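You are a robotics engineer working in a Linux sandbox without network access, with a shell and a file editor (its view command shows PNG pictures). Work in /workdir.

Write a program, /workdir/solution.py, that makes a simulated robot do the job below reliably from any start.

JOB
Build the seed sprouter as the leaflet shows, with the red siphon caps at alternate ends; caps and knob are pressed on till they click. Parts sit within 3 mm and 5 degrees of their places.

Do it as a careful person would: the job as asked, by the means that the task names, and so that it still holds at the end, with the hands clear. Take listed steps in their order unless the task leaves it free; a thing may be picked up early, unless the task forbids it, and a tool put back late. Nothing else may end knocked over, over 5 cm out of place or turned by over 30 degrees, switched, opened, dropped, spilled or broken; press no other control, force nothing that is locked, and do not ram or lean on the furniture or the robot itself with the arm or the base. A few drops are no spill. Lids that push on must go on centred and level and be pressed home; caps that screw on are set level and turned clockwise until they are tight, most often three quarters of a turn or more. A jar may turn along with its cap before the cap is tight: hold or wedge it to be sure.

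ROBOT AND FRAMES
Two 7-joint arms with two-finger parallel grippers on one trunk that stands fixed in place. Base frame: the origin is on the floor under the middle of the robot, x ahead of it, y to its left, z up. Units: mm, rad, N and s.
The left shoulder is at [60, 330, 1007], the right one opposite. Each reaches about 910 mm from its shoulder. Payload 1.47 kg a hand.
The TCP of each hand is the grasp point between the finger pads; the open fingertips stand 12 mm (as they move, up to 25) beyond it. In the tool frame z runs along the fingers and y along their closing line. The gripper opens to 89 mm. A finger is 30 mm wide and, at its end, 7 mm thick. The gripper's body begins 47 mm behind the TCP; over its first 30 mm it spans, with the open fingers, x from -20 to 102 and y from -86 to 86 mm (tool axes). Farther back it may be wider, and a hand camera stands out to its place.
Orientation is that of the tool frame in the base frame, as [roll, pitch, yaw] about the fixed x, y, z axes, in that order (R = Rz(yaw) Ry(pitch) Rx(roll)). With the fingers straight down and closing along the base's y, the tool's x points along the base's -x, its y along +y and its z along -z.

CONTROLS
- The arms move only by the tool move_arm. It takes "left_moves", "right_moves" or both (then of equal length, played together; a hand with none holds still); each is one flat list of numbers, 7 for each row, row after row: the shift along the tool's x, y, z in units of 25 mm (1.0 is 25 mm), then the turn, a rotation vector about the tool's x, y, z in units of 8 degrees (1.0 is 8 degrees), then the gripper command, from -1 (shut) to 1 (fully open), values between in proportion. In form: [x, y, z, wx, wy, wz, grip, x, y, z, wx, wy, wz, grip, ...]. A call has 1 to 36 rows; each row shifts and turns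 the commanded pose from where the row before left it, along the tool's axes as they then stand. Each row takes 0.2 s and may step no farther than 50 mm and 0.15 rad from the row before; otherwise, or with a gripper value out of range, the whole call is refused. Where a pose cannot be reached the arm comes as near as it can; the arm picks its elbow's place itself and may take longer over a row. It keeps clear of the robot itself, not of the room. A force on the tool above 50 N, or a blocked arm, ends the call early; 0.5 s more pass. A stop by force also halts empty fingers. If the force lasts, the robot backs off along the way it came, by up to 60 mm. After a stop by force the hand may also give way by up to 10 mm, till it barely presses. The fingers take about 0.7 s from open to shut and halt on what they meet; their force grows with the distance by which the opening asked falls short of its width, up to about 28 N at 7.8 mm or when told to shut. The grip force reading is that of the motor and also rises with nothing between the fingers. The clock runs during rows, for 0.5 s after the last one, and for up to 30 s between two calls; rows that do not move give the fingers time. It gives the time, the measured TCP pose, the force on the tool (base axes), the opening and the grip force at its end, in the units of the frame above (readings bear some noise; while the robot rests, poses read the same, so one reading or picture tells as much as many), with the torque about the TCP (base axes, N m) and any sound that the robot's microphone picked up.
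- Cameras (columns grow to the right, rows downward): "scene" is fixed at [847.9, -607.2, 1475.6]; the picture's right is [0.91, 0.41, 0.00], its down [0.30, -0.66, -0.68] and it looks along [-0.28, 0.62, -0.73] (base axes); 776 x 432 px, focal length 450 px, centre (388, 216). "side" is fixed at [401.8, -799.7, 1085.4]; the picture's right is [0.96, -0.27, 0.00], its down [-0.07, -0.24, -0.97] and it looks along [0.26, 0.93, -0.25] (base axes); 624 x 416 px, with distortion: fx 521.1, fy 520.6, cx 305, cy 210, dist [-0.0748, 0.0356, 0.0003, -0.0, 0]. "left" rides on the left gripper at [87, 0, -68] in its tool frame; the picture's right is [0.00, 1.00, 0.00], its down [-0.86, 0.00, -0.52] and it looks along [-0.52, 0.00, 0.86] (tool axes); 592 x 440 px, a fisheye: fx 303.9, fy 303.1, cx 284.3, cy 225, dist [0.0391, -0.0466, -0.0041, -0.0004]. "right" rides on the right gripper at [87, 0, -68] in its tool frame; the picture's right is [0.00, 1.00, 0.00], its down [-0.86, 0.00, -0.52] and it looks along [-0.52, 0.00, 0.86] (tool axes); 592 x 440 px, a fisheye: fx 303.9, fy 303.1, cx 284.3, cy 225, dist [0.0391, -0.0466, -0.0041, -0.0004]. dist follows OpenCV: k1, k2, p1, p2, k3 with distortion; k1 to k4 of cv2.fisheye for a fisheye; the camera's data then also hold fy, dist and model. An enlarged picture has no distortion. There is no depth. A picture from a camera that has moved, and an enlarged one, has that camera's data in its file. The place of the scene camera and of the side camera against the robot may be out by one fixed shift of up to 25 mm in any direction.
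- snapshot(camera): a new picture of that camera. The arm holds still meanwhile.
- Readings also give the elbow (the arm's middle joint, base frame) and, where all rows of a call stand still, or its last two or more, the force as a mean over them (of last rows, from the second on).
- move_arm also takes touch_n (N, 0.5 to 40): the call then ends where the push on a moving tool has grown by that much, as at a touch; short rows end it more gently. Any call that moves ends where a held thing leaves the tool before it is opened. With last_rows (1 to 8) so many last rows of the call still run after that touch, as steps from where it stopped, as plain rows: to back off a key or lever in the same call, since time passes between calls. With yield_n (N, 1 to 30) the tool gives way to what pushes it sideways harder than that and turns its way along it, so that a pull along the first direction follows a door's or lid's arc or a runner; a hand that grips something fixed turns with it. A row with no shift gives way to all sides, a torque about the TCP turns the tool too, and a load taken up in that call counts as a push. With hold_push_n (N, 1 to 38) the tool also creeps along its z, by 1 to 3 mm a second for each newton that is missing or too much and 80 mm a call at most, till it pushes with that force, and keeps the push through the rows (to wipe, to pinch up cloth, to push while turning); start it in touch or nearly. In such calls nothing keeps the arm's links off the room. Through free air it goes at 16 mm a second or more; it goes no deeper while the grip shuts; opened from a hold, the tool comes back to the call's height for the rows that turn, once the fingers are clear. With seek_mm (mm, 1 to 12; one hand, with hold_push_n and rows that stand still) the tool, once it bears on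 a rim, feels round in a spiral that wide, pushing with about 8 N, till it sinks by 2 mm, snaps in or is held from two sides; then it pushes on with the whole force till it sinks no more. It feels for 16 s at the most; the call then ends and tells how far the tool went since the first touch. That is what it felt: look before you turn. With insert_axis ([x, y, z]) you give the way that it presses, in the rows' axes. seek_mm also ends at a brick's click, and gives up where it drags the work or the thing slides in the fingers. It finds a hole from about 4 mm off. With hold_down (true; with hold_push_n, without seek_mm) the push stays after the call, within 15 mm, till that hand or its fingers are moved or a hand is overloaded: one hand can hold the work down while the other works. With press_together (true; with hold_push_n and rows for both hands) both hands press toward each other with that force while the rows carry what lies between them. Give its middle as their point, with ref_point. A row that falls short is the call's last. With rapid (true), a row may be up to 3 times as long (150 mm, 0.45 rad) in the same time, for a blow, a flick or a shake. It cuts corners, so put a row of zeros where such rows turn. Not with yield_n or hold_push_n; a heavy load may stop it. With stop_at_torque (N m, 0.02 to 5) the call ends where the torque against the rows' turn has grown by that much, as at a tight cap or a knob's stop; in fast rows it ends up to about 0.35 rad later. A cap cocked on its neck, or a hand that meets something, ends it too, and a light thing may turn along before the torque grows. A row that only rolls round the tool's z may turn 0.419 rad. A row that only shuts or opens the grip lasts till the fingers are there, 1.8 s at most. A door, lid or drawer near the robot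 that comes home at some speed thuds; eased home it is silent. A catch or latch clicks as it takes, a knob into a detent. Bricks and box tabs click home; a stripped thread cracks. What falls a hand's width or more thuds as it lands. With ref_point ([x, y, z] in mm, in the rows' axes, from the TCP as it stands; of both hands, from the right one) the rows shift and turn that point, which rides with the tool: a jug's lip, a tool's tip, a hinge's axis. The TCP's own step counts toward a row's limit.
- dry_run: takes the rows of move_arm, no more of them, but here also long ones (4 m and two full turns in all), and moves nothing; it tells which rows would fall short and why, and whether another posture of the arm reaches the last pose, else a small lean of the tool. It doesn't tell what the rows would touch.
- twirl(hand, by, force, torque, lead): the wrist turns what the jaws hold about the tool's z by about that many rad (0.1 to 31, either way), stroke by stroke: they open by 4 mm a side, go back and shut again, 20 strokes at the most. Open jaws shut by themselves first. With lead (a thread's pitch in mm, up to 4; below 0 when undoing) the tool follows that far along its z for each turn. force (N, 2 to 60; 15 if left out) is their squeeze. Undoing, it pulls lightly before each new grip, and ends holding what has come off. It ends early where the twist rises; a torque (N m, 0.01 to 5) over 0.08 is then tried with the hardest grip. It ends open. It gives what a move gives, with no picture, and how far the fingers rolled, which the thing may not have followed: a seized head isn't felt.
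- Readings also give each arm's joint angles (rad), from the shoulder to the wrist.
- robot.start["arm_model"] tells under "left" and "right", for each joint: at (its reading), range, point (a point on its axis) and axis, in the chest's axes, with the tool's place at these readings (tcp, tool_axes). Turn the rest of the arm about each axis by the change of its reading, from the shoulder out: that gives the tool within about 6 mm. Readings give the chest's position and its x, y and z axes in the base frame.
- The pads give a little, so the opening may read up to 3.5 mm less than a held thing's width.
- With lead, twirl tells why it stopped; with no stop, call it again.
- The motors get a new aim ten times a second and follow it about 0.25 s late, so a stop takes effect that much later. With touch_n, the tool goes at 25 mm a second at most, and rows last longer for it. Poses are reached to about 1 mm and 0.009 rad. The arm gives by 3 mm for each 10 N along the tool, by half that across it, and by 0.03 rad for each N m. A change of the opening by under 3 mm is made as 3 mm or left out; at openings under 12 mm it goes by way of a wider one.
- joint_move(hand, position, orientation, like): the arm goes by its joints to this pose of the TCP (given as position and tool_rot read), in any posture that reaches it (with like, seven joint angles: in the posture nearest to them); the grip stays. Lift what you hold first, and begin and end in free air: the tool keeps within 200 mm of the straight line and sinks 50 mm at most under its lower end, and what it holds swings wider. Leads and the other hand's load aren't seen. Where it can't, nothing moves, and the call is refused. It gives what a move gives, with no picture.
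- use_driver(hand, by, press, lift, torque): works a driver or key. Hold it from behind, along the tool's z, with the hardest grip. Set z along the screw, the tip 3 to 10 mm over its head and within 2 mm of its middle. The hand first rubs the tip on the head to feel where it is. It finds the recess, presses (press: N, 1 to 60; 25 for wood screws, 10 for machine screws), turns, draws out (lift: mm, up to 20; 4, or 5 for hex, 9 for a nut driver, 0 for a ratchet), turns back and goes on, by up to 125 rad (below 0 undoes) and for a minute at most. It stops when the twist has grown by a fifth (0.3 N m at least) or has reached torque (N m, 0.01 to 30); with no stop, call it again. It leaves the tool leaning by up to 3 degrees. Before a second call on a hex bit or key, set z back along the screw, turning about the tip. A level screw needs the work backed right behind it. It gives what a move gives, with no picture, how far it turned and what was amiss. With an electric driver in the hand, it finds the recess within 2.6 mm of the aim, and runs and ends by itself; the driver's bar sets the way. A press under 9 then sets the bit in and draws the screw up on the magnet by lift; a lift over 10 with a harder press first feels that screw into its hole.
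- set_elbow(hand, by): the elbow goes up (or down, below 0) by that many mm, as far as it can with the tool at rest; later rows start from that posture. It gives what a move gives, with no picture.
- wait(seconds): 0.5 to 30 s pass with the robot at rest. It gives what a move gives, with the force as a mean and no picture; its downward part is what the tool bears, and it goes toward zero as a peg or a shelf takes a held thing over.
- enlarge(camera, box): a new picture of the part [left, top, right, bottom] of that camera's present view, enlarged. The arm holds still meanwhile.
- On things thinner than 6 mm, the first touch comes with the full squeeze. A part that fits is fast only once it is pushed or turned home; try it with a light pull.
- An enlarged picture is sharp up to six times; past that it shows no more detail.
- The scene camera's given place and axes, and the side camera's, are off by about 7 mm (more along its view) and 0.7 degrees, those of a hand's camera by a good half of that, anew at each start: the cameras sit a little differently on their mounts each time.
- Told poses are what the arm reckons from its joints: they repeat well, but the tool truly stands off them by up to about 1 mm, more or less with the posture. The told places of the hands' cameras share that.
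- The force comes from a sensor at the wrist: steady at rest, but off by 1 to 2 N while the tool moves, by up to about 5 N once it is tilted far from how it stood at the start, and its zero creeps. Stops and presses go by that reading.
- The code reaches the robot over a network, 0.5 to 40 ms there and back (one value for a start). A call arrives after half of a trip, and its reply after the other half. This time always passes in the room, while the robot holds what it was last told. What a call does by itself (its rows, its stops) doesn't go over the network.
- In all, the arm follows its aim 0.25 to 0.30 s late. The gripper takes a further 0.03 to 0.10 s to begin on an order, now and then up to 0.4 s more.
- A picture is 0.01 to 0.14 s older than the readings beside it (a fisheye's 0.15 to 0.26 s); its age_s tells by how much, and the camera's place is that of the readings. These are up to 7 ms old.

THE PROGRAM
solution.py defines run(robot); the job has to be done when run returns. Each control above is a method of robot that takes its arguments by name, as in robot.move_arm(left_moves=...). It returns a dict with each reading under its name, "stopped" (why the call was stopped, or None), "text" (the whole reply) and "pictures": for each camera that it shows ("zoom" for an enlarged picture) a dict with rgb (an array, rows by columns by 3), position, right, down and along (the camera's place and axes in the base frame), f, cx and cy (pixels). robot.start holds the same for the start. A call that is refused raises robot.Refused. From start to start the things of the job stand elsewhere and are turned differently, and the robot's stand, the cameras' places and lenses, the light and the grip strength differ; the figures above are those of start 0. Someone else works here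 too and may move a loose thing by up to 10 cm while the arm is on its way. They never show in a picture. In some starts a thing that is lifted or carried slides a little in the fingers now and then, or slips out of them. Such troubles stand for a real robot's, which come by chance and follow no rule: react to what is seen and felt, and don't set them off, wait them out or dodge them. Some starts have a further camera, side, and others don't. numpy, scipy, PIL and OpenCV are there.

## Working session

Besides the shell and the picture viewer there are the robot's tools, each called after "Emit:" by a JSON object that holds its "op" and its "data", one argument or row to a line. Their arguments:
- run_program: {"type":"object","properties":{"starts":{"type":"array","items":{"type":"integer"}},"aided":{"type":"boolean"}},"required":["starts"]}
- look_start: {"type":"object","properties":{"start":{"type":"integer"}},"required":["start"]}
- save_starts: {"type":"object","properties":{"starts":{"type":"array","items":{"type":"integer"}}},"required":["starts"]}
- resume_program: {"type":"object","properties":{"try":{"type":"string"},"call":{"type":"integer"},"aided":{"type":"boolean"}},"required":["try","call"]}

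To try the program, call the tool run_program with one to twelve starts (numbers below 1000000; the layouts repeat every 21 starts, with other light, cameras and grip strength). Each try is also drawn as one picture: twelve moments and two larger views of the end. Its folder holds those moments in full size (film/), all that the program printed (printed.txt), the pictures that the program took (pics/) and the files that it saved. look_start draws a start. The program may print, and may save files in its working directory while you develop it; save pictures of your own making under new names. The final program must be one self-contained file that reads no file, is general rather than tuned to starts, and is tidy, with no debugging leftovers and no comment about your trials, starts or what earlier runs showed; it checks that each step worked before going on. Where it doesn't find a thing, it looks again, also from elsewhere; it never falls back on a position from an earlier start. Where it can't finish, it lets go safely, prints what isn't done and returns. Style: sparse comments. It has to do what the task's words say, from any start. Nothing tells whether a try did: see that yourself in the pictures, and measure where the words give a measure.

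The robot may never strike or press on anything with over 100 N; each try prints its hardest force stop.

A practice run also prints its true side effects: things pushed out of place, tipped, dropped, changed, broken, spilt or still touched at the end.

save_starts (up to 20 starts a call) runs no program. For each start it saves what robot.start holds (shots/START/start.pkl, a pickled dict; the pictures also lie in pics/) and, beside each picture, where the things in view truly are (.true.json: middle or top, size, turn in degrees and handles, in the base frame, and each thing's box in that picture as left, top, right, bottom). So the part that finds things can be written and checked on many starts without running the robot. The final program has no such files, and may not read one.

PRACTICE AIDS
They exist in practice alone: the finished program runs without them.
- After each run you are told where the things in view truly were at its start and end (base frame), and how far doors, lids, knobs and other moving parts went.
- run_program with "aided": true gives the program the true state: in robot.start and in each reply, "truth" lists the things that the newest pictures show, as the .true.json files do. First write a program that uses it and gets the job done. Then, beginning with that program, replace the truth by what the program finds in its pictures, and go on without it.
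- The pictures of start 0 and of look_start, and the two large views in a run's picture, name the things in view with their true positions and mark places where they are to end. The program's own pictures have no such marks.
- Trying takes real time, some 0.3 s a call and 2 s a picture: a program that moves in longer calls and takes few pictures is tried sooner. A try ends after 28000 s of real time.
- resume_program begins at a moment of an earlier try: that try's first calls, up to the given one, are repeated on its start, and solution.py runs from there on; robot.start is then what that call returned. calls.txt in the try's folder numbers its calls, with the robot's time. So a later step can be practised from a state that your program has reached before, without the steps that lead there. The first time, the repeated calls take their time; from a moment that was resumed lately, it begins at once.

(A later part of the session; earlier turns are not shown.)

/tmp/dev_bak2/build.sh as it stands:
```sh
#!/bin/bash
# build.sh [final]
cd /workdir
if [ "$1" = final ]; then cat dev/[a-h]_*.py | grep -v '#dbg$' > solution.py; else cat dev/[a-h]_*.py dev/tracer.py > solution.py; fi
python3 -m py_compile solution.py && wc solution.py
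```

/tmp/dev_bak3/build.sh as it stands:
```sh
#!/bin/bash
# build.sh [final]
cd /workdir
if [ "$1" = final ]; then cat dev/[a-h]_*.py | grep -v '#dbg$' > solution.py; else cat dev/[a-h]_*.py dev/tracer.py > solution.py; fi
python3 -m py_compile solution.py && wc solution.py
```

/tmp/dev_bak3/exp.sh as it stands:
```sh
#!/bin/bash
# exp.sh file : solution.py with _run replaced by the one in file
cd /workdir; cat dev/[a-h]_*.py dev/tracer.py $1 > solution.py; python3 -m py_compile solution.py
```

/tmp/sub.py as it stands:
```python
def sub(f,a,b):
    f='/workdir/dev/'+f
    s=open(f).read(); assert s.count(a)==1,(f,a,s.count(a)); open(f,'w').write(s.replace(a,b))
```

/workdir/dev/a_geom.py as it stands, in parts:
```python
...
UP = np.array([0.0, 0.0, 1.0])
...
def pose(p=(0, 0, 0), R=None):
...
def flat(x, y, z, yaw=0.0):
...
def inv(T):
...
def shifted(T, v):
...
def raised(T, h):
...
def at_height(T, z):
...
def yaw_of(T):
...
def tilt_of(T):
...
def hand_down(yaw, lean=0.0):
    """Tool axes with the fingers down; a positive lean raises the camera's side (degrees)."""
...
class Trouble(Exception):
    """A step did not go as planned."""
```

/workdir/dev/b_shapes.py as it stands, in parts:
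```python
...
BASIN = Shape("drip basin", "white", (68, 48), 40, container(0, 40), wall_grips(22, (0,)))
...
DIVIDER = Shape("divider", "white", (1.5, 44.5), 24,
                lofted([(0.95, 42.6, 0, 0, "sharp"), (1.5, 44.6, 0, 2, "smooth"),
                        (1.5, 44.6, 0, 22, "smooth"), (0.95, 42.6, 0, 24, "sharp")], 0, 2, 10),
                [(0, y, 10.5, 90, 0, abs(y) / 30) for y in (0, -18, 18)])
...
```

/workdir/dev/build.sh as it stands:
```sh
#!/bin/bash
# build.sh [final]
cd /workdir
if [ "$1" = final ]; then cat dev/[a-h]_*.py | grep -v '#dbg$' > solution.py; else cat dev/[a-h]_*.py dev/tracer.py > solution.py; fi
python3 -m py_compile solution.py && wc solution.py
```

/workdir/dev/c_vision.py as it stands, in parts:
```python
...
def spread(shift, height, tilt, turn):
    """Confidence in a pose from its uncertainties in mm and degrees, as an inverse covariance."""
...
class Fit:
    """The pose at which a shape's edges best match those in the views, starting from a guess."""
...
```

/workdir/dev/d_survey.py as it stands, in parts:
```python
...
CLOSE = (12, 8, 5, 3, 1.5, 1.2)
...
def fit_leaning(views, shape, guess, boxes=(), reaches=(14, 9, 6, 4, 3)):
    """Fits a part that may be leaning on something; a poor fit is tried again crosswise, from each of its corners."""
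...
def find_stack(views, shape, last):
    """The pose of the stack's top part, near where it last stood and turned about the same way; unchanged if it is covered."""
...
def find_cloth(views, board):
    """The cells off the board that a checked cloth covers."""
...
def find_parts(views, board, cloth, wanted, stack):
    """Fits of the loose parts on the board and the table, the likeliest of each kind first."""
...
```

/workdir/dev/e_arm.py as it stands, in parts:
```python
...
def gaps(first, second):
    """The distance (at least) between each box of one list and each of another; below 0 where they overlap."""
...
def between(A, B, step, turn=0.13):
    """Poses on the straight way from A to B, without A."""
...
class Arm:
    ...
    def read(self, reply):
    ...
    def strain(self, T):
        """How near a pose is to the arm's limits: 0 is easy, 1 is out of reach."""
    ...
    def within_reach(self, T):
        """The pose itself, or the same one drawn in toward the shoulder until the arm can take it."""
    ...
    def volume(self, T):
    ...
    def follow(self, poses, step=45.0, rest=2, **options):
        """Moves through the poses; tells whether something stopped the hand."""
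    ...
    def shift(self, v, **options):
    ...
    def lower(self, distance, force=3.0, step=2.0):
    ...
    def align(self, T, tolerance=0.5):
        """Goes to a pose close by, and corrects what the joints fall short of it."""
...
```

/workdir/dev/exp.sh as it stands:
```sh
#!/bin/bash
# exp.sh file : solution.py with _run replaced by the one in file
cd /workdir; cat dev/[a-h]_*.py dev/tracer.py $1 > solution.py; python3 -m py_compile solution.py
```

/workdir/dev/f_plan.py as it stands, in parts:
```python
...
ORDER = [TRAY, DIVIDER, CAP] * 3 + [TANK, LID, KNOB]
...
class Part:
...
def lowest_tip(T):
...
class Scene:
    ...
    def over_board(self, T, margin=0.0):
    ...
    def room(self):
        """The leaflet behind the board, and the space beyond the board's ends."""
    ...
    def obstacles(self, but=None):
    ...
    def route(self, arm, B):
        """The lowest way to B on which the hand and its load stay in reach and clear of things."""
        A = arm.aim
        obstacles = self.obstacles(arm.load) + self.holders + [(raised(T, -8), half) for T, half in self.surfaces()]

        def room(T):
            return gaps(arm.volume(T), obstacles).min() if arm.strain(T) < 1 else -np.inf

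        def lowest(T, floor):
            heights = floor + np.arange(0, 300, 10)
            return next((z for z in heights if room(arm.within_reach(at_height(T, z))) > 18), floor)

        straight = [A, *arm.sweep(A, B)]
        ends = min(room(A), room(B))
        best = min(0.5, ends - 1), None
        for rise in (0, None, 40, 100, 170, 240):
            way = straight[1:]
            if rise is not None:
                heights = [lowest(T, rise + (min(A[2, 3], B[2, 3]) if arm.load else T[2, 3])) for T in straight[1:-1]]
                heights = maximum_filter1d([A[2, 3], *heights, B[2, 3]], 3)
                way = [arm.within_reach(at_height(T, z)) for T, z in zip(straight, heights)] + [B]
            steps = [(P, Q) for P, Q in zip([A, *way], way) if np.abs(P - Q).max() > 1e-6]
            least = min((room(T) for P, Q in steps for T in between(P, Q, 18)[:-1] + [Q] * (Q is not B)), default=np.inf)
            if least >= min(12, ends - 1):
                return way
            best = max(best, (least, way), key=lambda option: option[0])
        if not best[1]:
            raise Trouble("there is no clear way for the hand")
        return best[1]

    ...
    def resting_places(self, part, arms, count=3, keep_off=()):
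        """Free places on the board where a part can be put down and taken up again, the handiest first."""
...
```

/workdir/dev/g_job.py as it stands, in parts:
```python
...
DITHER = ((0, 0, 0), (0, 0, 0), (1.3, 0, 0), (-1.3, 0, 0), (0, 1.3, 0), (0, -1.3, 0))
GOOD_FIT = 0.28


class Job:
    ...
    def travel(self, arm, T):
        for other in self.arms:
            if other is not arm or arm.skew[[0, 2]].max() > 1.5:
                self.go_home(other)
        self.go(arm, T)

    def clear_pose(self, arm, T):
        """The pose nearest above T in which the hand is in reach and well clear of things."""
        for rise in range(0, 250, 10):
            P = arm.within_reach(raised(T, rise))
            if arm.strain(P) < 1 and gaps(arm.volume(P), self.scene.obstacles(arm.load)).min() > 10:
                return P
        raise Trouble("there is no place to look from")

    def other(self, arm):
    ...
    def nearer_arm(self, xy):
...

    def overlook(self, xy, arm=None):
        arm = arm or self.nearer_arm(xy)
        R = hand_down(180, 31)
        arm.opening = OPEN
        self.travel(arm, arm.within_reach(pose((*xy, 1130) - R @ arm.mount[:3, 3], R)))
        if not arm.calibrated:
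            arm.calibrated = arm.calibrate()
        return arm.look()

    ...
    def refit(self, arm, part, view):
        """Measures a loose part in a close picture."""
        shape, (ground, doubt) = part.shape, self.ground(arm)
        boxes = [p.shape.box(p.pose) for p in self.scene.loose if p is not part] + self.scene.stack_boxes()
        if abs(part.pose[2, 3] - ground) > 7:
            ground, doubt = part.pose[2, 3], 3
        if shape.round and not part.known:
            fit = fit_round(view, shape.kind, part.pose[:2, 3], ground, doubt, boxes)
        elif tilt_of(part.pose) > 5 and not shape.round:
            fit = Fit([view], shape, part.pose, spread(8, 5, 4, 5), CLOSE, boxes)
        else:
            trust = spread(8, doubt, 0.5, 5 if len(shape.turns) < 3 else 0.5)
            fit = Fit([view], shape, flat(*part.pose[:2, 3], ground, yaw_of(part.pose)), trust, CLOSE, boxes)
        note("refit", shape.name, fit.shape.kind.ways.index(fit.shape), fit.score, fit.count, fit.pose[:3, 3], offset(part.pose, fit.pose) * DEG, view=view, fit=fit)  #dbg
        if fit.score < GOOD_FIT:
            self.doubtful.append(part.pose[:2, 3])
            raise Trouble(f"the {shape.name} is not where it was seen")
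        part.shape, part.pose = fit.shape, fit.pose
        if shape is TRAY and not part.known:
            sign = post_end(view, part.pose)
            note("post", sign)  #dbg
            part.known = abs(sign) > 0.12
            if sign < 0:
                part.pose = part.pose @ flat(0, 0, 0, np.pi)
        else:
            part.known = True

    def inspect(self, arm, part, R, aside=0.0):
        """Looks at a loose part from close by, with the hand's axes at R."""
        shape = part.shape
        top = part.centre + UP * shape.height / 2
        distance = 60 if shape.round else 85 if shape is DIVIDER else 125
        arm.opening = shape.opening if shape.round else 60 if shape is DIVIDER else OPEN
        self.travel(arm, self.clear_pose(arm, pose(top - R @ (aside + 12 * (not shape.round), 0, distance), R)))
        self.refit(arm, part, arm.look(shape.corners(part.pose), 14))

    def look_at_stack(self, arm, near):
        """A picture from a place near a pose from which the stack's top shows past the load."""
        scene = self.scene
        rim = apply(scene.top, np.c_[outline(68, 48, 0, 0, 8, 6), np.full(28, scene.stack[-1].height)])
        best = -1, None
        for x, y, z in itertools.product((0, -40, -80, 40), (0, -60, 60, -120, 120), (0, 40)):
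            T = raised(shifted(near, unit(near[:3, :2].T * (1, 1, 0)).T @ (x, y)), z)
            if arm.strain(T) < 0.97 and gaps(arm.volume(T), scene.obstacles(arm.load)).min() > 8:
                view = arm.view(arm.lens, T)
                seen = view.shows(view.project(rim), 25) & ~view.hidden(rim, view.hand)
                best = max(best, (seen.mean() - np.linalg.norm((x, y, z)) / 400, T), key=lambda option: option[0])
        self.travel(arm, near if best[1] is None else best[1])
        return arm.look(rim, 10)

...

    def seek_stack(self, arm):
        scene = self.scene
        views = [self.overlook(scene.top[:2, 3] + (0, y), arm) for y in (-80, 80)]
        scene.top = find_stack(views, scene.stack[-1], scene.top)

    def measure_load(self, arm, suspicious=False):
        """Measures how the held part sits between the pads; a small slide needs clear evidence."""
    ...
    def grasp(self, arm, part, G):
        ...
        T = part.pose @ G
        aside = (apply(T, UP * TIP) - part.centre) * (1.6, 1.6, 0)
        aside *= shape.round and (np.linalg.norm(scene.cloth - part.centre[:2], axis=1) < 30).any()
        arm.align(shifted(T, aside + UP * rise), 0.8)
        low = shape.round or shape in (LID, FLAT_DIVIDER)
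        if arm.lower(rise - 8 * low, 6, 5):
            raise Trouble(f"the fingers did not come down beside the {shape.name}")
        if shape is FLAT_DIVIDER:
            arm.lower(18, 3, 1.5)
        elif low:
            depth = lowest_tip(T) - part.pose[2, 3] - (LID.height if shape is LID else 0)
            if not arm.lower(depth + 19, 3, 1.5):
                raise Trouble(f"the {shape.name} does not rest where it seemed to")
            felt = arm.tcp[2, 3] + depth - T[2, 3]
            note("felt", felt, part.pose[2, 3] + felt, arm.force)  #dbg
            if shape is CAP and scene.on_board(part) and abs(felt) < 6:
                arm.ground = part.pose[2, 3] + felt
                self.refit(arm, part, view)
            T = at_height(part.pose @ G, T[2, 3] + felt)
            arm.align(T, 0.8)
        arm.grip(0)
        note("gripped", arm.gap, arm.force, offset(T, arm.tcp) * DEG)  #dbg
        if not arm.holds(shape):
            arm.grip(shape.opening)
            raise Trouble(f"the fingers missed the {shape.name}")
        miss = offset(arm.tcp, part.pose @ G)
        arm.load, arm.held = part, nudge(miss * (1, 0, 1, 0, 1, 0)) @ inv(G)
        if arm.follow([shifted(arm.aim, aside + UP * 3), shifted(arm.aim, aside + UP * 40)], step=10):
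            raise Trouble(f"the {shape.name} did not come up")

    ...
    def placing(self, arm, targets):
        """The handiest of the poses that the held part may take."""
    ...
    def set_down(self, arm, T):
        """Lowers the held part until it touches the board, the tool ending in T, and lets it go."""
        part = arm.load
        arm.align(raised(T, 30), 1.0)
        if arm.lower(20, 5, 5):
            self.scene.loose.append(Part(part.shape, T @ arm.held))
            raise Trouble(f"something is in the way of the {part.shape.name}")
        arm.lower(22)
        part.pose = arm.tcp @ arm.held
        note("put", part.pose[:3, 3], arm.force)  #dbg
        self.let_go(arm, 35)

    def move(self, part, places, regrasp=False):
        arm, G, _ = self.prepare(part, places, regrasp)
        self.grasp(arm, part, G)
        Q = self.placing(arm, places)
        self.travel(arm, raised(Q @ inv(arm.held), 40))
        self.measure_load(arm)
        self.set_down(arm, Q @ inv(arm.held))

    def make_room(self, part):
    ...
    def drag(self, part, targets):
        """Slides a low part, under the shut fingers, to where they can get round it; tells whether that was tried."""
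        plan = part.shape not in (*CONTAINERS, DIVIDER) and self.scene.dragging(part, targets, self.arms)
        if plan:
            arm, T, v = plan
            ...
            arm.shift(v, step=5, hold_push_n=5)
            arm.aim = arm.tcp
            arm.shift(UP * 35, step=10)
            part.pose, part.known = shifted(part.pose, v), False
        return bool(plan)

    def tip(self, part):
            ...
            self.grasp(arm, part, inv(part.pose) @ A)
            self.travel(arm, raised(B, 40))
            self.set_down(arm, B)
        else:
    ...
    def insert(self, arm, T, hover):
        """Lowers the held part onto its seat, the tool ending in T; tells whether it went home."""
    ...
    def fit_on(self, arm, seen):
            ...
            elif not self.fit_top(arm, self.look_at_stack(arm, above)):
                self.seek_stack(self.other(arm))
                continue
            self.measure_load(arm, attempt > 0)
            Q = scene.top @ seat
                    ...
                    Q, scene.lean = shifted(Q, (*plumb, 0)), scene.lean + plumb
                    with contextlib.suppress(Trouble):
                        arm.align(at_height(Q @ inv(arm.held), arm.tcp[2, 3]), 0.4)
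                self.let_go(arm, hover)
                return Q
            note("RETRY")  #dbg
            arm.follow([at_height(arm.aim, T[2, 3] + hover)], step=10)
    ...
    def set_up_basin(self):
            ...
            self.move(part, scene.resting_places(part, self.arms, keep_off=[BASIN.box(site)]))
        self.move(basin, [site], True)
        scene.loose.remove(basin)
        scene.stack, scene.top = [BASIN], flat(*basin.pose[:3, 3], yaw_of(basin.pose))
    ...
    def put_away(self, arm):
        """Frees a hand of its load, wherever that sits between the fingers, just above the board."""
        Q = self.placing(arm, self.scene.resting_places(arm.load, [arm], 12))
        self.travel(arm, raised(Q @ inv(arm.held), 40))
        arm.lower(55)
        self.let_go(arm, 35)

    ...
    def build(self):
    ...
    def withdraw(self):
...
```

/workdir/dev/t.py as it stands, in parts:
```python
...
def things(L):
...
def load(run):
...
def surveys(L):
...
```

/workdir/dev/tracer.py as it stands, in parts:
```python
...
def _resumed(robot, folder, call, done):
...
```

```bash
cd /workdir; python3 - <<'E'
exec(open('/tmp/sub.py').read())
sub('f_plan.py','''            least = min((room(T) for P, Q in steps for T in between(P, Q, 18)[:-1] + [Q] * (Q is not B)), default=np.inf)
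            if least >= min(12, ends - 1):
''','''            way = [Q for _, Q in steps]
            least = min((room(T) for P, Q in steps for T in between(P, Q, 18)), default=ends)
            if least >= min(12, ends - 1):
''')
sub('g_job.py',"GOOD_FIT = 0.28\n","GOOD_FIT, LIFT = 0.28, 15.0\n")
sub('g_job.py',"if other is not arm or arm.skew[[0, 2]].max() > 1.5:","if other is not arm or arm.skew[[0, 2]].max() > 1.5 and not arm.load:")
sub('g_job.py','''    def clear_pose(self, arm, T):
        """The pose nearest above T in which the hand is in reach and well clear of things."""
        for rise in range(0, 250, 10):
            P = arm.within_reach(raised(T, rise))
''','''    def clear_pose(self, arm, *poses):
        """The pose nearest above one of those given in which the hand is in reach and well clear of things."""
        for T, rise in itertools.product(poses, range(0, 250, 10)):
            P = arm.within_reach(raised(T, rise))
''')
sub('g_job.py','''        self.travel(arm, self.clear_pose(arm, pose(top - R @ (aside + 12 * (not shape.round), 0, distance), R)))
''','''        back = aside + 12 * (not shape.round), 0, distance
        self.travel(arm, self.clear_pose(arm, *(pose(top - axes @ back, axes) for axes in (R, hand_down(180, 20)))))
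''')
sub('g_job.py','''        elif tilt_of(part.pose) > 5 and not shape.round:
            fit = Fit([view], shape, part.pose, spread(8, 5, 4, 5), CLOSE, boxes)
        else:
            trust = spread(8, doubt, 0.5, 5 if len(shape.turns) < 3 else 0.5)
            fit = Fit([view], shape, flat(*part.pose[:2, 3], ground, yaw_of(part.pose)), trust, CLOSE, boxes)
''','''        elif tilt_of(part.pose) > 5 and not shape.round:
            fit = Fit([view], shape, part.pose, spread(8, 5, 4, 5), CLOSE, boxes)
        else:
            trust = spread(8, doubt, 0.5, 5 if len(shape.turns) < 3 else 0.5)
            fit = Fit([view], shape, flat(*part.pose[:2, 3], ground, yaw_of(part.pose)), trust, CLOSE, boxes)
        if not shape.round and fit.score < 0.5:
            fit = max(fit, fit_leaning([view], shape, part.pose, boxes, CLOSE), key=lambda fit: fit.score)
''')
sub('g_job.py',"        if fit.score < GOOD_FIT:\n            self.doubtful","        if fit.score < (0.43 if shape.half[0] > 20 else GOOD_FIT):\n            self.doubtful")
sub('g_job.py','''            if arm.strain(T) < 0.97 and gaps(arm.volume(T), scene.obstacles(arm.load)).min() > 8:
''','''            safe = not arm.load or not (x or y) or scene.over_board(T @ arm.held, 30)
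            if safe and arm.strain(T) < 0.97 and gaps(arm.volume(T), scene.obstacles(arm.load)).min() > 8:
''')
sub('g_job.py','''    def seek_stack(self, arm):
        scene = self.scene
        views = [self.overlook(scene.top[:2, 3] + (0, y), arm) for y in (-80, 80)]
        scene.top = find_stack(views, scene.stack[-1], scene.top)

''','')
sub('g_job.py','''    def overlook(self, xy, arm=None):
        arm = arm or self.nearer_arm(xy)
''','''    def overlook(self, xy):
        arm = self.nearer_arm(xy)
''')
sub('g_job.py','''                self.seek_stack(self.other(arm))
                continue
''','''                raise Trouble("the stack is not where it was seen")
''')
sub('g_job.py','''        if arm.follow([shifted(arm.aim, aside + UP * 3), shifted(arm.aim, aside + UP * 40)], step=10):
''','''        if arm.follow([shifted(arm.aim, aside + UP * h) for h in (3, LIFT + 10 * (shape is DIVIDER))], step=10):
''')
sub('g_job.py','''        arm.align(raised(T, 30), 1.0)
        if arm.lower(20, 5, 5):
            self.scene.loose.append(Part(part.shape, T @ arm.held))
            raise Trouble(f"something is in the way of the {part.shape.name}")
        arm.lower(22)
''','''        arm.align(at_height(T, arm.tcp[2, 3]), 1.0)
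        arm.lower(arm.tcp[2, 3] - T[2, 3] + 12)
        if arm.tcp[2, 3] > T[2, 3] + 10:
            self.scene.loose.append(Part(part.shape, T @ arm.held))
            raise Trouble(f"something is in the way of the {part.shape.name}")
''')
sub('g_job.py','''        self.travel(arm, raised(Q @ inv(arm.held), 40))
        self.measure_load(arm)
        self.set_down(arm, Q @ inv(arm.held))
''','''        self.travel(arm, raised(Q @ inv(arm.held), LIFT))
        self.measure_load(arm)
        self.set_down(arm, Q @ inv(arm.held))
        return arm
''')
sub('g_job.py',"self.travel(arm, raised(B, 40))","self.travel(arm, raised(B, LIFT))")
sub('g_job.py','''        self.move(basin, [site], True)
''','''        arm = self.move(basin, [site], True)
        self.inspect(arm, basin, arm.aim[:3, :3])
        if tilt_of(basin.pose) > 3 or np.linalg.norm(basin.pose[:2, 3] - site[:2, 3]) > 15:
            raise Trouble("the drip basin does not stand in its place")
''')
sub('g_job.py','''        Q = self.placing(arm, self.scene.resting_places(arm.load, [arm], 12))
        self.travel(arm, raised(Q @ inv(arm.held), 40))
        arm.lower(55)
''','''        with contextlib.suppress(Trouble):
            Q = self.placing(arm, self.scene.resting_places(arm.load, [arm], 12))
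            self.travel(arm, raised(Q @ inv(arm.held), 25))
        arm.lower(lowest_tip(arm.tcp) - self.scene.ground + 8)
''')
E
dev/build.sh
cat > /tmp/s6.py <<'E'
import sys,time; sys.path.insert(0,'dev')
from t import *
L=load('020_start6'); arms,S=surveys(L); V=S[1][1]; B=flat(671.8,219.9,737.2)
t=time.time(); F=find_parts(V,B,find_cloth(V,B),Counter([BASIN,*ORDER]),None); print(time.time()-t)
for f in F: print(f.shape.name,f.pose[:3,3],np.degrees(yaw_of(f.pose)).round(),tilt_of(f.pose).round(),round(f.score,2))
E
python3 /tmp/s6.py
```

```text
 1791 11124 87199 solution.py
12.284997463226318
seed tray [738.61 387.43 753.52] 90.0 1.0 0.59
seed tray [779.15 589.81 752.19] 127.0 1.0 0.57
seed tray [569.9  328.68 755.33] 91.0 1.0 0.54
water tank [601.12 637.09 750.74] 0.0 18.0 0.52
drip basin [678.75 142.53 764.19] 99.0 7.0 0.57
lid [738.1   47.39 759.2 ] 86.0 3.0 0.5
divider [732.32 -50.6  755.27] 90.0 3.0 0.42
divider [732.29 -94.07 757.49] 90.0 2.0 0.39
divider [ 732.88 -139.8   755.42] 90.0 0.0 0.38
divider [781.84 111.55 754.84] 91.0 1.0 0.18
siphon cap [602.5    8.36 757.52] 0.0 0.0 0.54
siphon cap [575.48  93.02 757.61] -0.0 0.0 0.52
knob [565.43 158.59 757.77] -0.0 0.0 0.76
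```

```bash
cd /workdir; cat > /tmp/x2.py <<'E'

def _run(robot):
    job = _resumed(robot, "020_start105", 292, 8)
    job.build()
    job.withdraw()
E
dev/exp.sh /tmp/x2.py
```

```text
(no output)
```

Emit:
{"op": "resume_program", "data": {
  "try": "runs/020_start105",
  "call": 292,
  "aided": true
}}

```text
start 105: the program ran to its end; ended at 868 s after 219 calls; force stops 0; side effects: none; picture: runs/022_start105/film.png
truly, at the start (base frame, mm): drip basin middle [682.0, 23.0, 776.0], turned 69.0 degrees; seed tray middle [735.0, 184.0, 775.0], turned -90.0 degrees; divider middle [730.0, -254.0, 768.0], turned -90.0 degrees; seed tray middle [605.0, 184.0, 775.0], turned -90.0 degrees; divider middle [730.0, -299.0, 768.0], turned -90.0 degrees; seed tray middle [764.0, 368.0, 775.0], turned 178.0 degrees; divider middle [730.0, -344.0, 768.0], turned -90.0 degrees; water tank middle [588.0, 446.0, 771.0], turned -29.0 degrees; sprouter lid middle [741.0, -176.0, 765.0], turned -173.0 degrees; siphon cap middle [565.0, -39.0, 764.0], turned -29.0 degrees; siphon cap middle [578.0, -108.0, 764.0], turned -135.0 degrees; siphon cap middle [604.0, -246.0, 764.0], turned 90.0 degrees; lid knob middle [816.0, -299.0, 767.0], turned 5.0 degrees; sprouter board middle [669.0, 16.0, 752.0], turned -90.0 degrees
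truly, at the end (base frame, mm): drip basin middle [573.0, 6.0, 776.0], turned 90.0 degrees; seed tray middle [573.0, 6.0, 843.0], turned 90.0 degrees; divider middle [573.0, 7.0, 809.0], turned -90.0 degrees; seed tray middle [573.0, 7.0, 810.0], turned -90.0 degrees; divider middle [572.0, 6.0, 842.0], turned -91.0 degrees; seed tray middle [574.0, 6.0, 876.0], turned -90.0 degrees; divider middle [574.0, 5.0, 875.0], turned 90.0 degrees; water tank middle [573.0, 5.0, 909.0], turned -90.0 degrees; sprouter lid middle [573.0, 5.0, 931.0], turned -90.0 degrees; siphon cap middle [573.0, 50.0, 838.0], turned 15.0 degrees; siphon cap middle [573.0, -37.0, 805.0], turned 33.0 degrees; siphon cap middle [574.0, -38.0, 871.0], turned 164.0 degrees; lid knob middle [573.0, 5.0, 942.0], turned 51.0 degrees; door lever middle [389.0, 672.0, 1021.0], turned to -0.0 degrees (shut 0.0, open 40.0); door middle [100.0, 672.0, 999.0], turned to 0.0 degrees (shut 0.0, open 100.0)
truly, parts that move: door lever turns from 0 (shut) to 40 (open) degrees: -0 at the start, -0 to -0 on the way, -0 at the end; door turns from 0 (shut) to 100 (open) degrees: 0 at the start, 0 to 0 on the way, 0 at the end
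trouble: the fingers missed the divider
calls 219 pictures 53 cpu 32
```

```bash
cd /workdir; sed -n 1,75p runs/022_start105/notes.txt | grep -v "102[0-9]\.[0-9]\]" | cut -c1-210
```

```text
1 move right [729.9 -343.6 871.9] [-0.2 -0.0 -0.3 0.0 0.0 0.0] [-0.4 0.3 0.1] 0.00  {}
2 move right [380.0 -330.1 1057.0] [0.1 -0.4 -0.6 -0.0 -0.1 -0.1] [-0.7 0.0 0.0] 0.00  {}
5 fingers left 0.84 [-3.4 -1.7 0.4 -0.1 0.0 0.2]
7 move left [380.2 329.9 1057.0] [-0.3 -0.2 0.2 -0.1 0.1 0.1] [0.2 -0.4 -0.4] 88.80  {}
10 fingers right 0.85 [2.5 3.4 1.4 -0.3 -0.0 0.0]
18 move right [380.0 -330.1 1057.0] [-0.3 -0.9 1.0 -0.1 -0.0 -0.1] [-0.5 -0.1 -0.6] 88.80  {}
26 find_stack 0.47 [572.0 6.5 856.0]
26 fallen ()
26 survey [669.8 16.1 739.0] ((knob [818.0 -298.0 756.0] 0.66) (water tank [586.0 443.0 752.0] 0.59) (lid [742.0 -175.0 757.0] 0.54) (divider [731.0 -322.0 756.0] 0.52) (siphon cap [605.0 -245.0 755.0] 0.42))
27 move left [380.2 329.9 1057.0] [-0.2 -0.9 -0.1 0.1 0.1 0.1] [0.2 -0.3 -0.2] 88.80  {}
28 move right [676.9 -322.6 872.7] [-0.2 -0.3 0.8 -0.0 -0.1 -0.0] [-0.4 -0.2 -0.5] 88.80  {}
29 refit divider 1 0.80 30 [729.4 -322.5 756.5] [-0.0 1.5 0.1 -0.7 4.6 0.3] <0>
29 drag right [733.8 -322.5 786.4] [0.1 -0.0 -1.0] [-50.0 0.0 0.0]
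30 move right [676.9 -322.6 872.7] [-0.2 -0.3 0.6 -0.0 -0.1 -0.0] [-0.5 -0.3 -0.5] 0.00  {}
31 move right [733.8 -322.5 811.4] [-0.1 -0.8 0.8 -0.1 0.0 -0.1] [-0.5 0.1 -0.4] 0.00  {}
32 move right [733.8 -322.5 776.4] [-0.1 -0.5 0.0 -0.1 0.0 -0.1] [-0.2 0.2 0.4] 0.00 stopped in row 15 (right hand): the force on the tool changed by as mu {touch_n: 3.00}
33 move right [683.8 -322.5 785.7] [1.1 -0.6 0.5 -0.1 0.3 -0.1] [1.2 -0.1 5.3] 0.00  {hold_push_n: 5}
34 move right [685.0 -321.9 820.3] [-1.7 0.1 3.3 0.0 -0.1 -0.1] [-0.4 0.2 -0.6] 0.00  {}
35 move right [667.2 -322.4 884.5] [-0.6 0.2 3.0 0.1 -0.2 0.1] [-0.4 0.3 -0.2] 88.80  {}
36 refit divider 1 0.69 39 [687.6 -322.4 756.8] [0.1 -8.2 0.2 -0.8 -0.0 0.0] <1>
36 take divider right 0.90 [659.2 -322.4 781.7]
37 move right [667.2 -322.4 884.5] [-0.6 0.1 3.2 0.1 -0.2 0.1] [-0.4 0.2 -0.2] 36.50  {}
38 move right [659.2 -322.4 811.7] [-1.8 0.4 4.0 0.1 -0.2 0.2] [-0.6 0.4 -0.2] 36.50  {}
39 refit divider 1 0.73 38 [686.9 -322.7 756.9] [-0.3 0.7 0.2 -0.0 -0.0 0.1] <2>
40 move right [660.3 -322.2 815.9] [-0.7 0.4 3.2 0.2 -0.4 -0.1] [-0.6 0.4 -0.1] 36.50  {}
41 move right [659.2 -322.3 815.1] [-1.0 0.4 3.4 0.3 -0.5 0.1] [-0.7 0.2 0.1] 36.50  {}
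42 move right [659.2 -322.3 793.1] [-1.3 0.3 3.9 0.3 -0.5 0.1] [-0.4 0.1 -0.2] 36.50  {touch_n: 6}
43 move right [659.2 -322.3 775.1] [-1.0 0.2 -0.1 0.2 -0.5 0.1] [-0.4 0.0 0.5] 36.50 stopped in row 8 (right hand): the force on the tool changed by as muc {touch_n: 3}
44 move right [659.2 -322.3 781.1] [-0.6 -0.4 -2.7 -0.0 -0.1 0.1] [-0.9 1.3 4.4] 0.00  {}
44 gripped 0.00 [-0.9 1.3 4.4] [0.0 -0.8 -1.8 -0.2 0.3 0.3]
45 move right [659.2 -322.3 781.1] [-0.6 -0.3 -3.0 -0.0 -0.1 0.2] [-0.4 0.1 0.3] 36.00  {}
45 TROUBLE the fingers missed the divider
46 move right [659.2 -322.3 821.1] [-1.5 0.2 0.2 -0.0 -0.1 0.2] [-0.3 0.2 -0.3] 36.00  {}
53 move right [380.0 -330.1 1057.0] [0.4 -0.0 -1.3 0.2 -0.3 -0.1] [-0.5 0.0 -0.2] 88.30  {}
61 find_stack 0.48 [572.0 6.7 856.2]
61 fallen ()
61 survey [669.8 16.1 739.0] ((knob [817.0 -298.0 755.0] 0.64) (water tank [586.0 444.0 752.0] 0.58) (lid [742.0 -175.0 757.0] 0.54) (divider [689.0 -324.0 756.0] 0.54) (siphon cap [604.0 -245.0 755.0] 0.45))
62 move left [380.2 329.9 1057.0] [0.4 -2.2 -0.1 -0.1 0.3 0.0] [0.2 -0.5 -0.3] 88.80  {}
63 move right [678.6 -335.3 883.8] [-0.5 -0.5 0.7 -0.1 -0.2 0.0] [-0.2 0.2 0.0] 88.30  {}
64 refit divider 1 0.70 39 [688.5 -324.2 756.2] [0.1 0.7 0.0 -1.0 4.2 0.3] <3>
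64 take divider right 15.05 [667.2 -327.2 784.1]
65 move right [678.6 -335.3 883.8] [-0.6 -0.4 0.7 -0.1 -0.2 0.0] [-0.1 0.1 0.0] 35.50  {}
66 move right [667.2 -327.2 814.1] [-0.9 -0.1 0.9 0.1 -0.4 0.1] [-0.5 0.4 0.8] 35.50  {}
67 refit divider 1 0.64 39 [688.9 -324.3 756.9] [-0.2 -0.4 0.7 0.3 0.2 0.2] <4>
68 move right [668.9 -327.2 815.6] [-0.8 -0.5 0.4 0.3 -0.4 -0.2] [-0.5 0.4 0.7] 35.50  {}
69 move right [668.9 -327.2 793.6] [-0.9 0.2 0.6 0.3 -0.4 -0.2] [-0.5 0.7 0.6] 35.50  {touch_n: 6}
70 move right [668.9 -327.2 775.6] [-0.4 0.3 0.2 0.2 -0.3 -0.1] [-0.6 0.3 1.4] 35.50 stopped in row 10 (right hand): the force on the tool changed by as mu {touch_n: 3}
71 move right [668.9 -327.2 784.1] [-0.7 0.1 -0.5 0.1 -0.3 -0.0] [-0.4 0.9 2.2] 24.00  {}
71 gripped 24.00 [-0.4 0.9 2.2] [0.6 0.2 0.1 0.0 0.1 -0.1]
72 move right [668.9 -327.2 799.1] [-1.2 -0.0 0.7 0.2 -0.3 -0.1] [-0.3 0.5 0.3] 24.00  {}
73 load divider 0.79 57.55 34 24.00 [-0.1 -0.1 -0.1 -0.0 -0.1 0.1] <5>
73 load divider 0.79 57.62 34 24.00 [-0.1 -0.1 -0.1 -0.0 -0.1 0.1] <6>
74 move right [590.0 -100.0 955.0] [-0.9 -0.7 -0.3 0.0 -0.1 0.3] [0.9 1.1 -0.4] 24.00  {}
75 move left [380.2 329.9 1057.0] [0.2 -2.1 -0.3 -0.1 0.3 0.0] [0.4 -0.9 -0.2] 19.20  {}
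76 move left [616.4 -19.8 997.5] [0.5 -0.0 -2.5 0.1 0.2 0.1] [-0.4 -0.3 -0.1] 19.20  {}
78 offered 0.65 49 [0.8 0.7 -0.5 0.1 -0.2 0.5] <7>
79 move left [617.0 -38.8 976.7] [0.7 0.0 -2.1 0.2 0.3 0.2] [-0.4 -0.4 -0.3] 19.20  {}
80 move left [618.4 -52.4 962.1] [0.9 -0.3 -2.4 -0.2 0.2 0.1] [0.0 0.0 -0.5] 19.20  {touch_n: 5}
81 move left [618.4 -52.4 962.1] [0.9 -0.2 -2.5 -0.2 0.1 -0.0] [-0.1 -0.4 -0.3] 2.90  {}
```

```bash
cd /workdir; python3 - <<'E'
exec(open('/tmp/sub.py').read())
sub('g_job.py','''            arm.lower(18, 3, 1.5)
''','''            arm.lower(18, 3, 1.5)
            arm.shift(-UP * 2.5)
''')
sub('g_job.py','''            arm.aim = arm.tcp
            arm.shift(UP * 35, step=10)
''','''            arm.aim = raised(arm.tcp, -3)
            arm.shift(UP * 35, step=10)
''')
E
dev/build.sh
```

```text
 1792 11128 87244 solution.py
```

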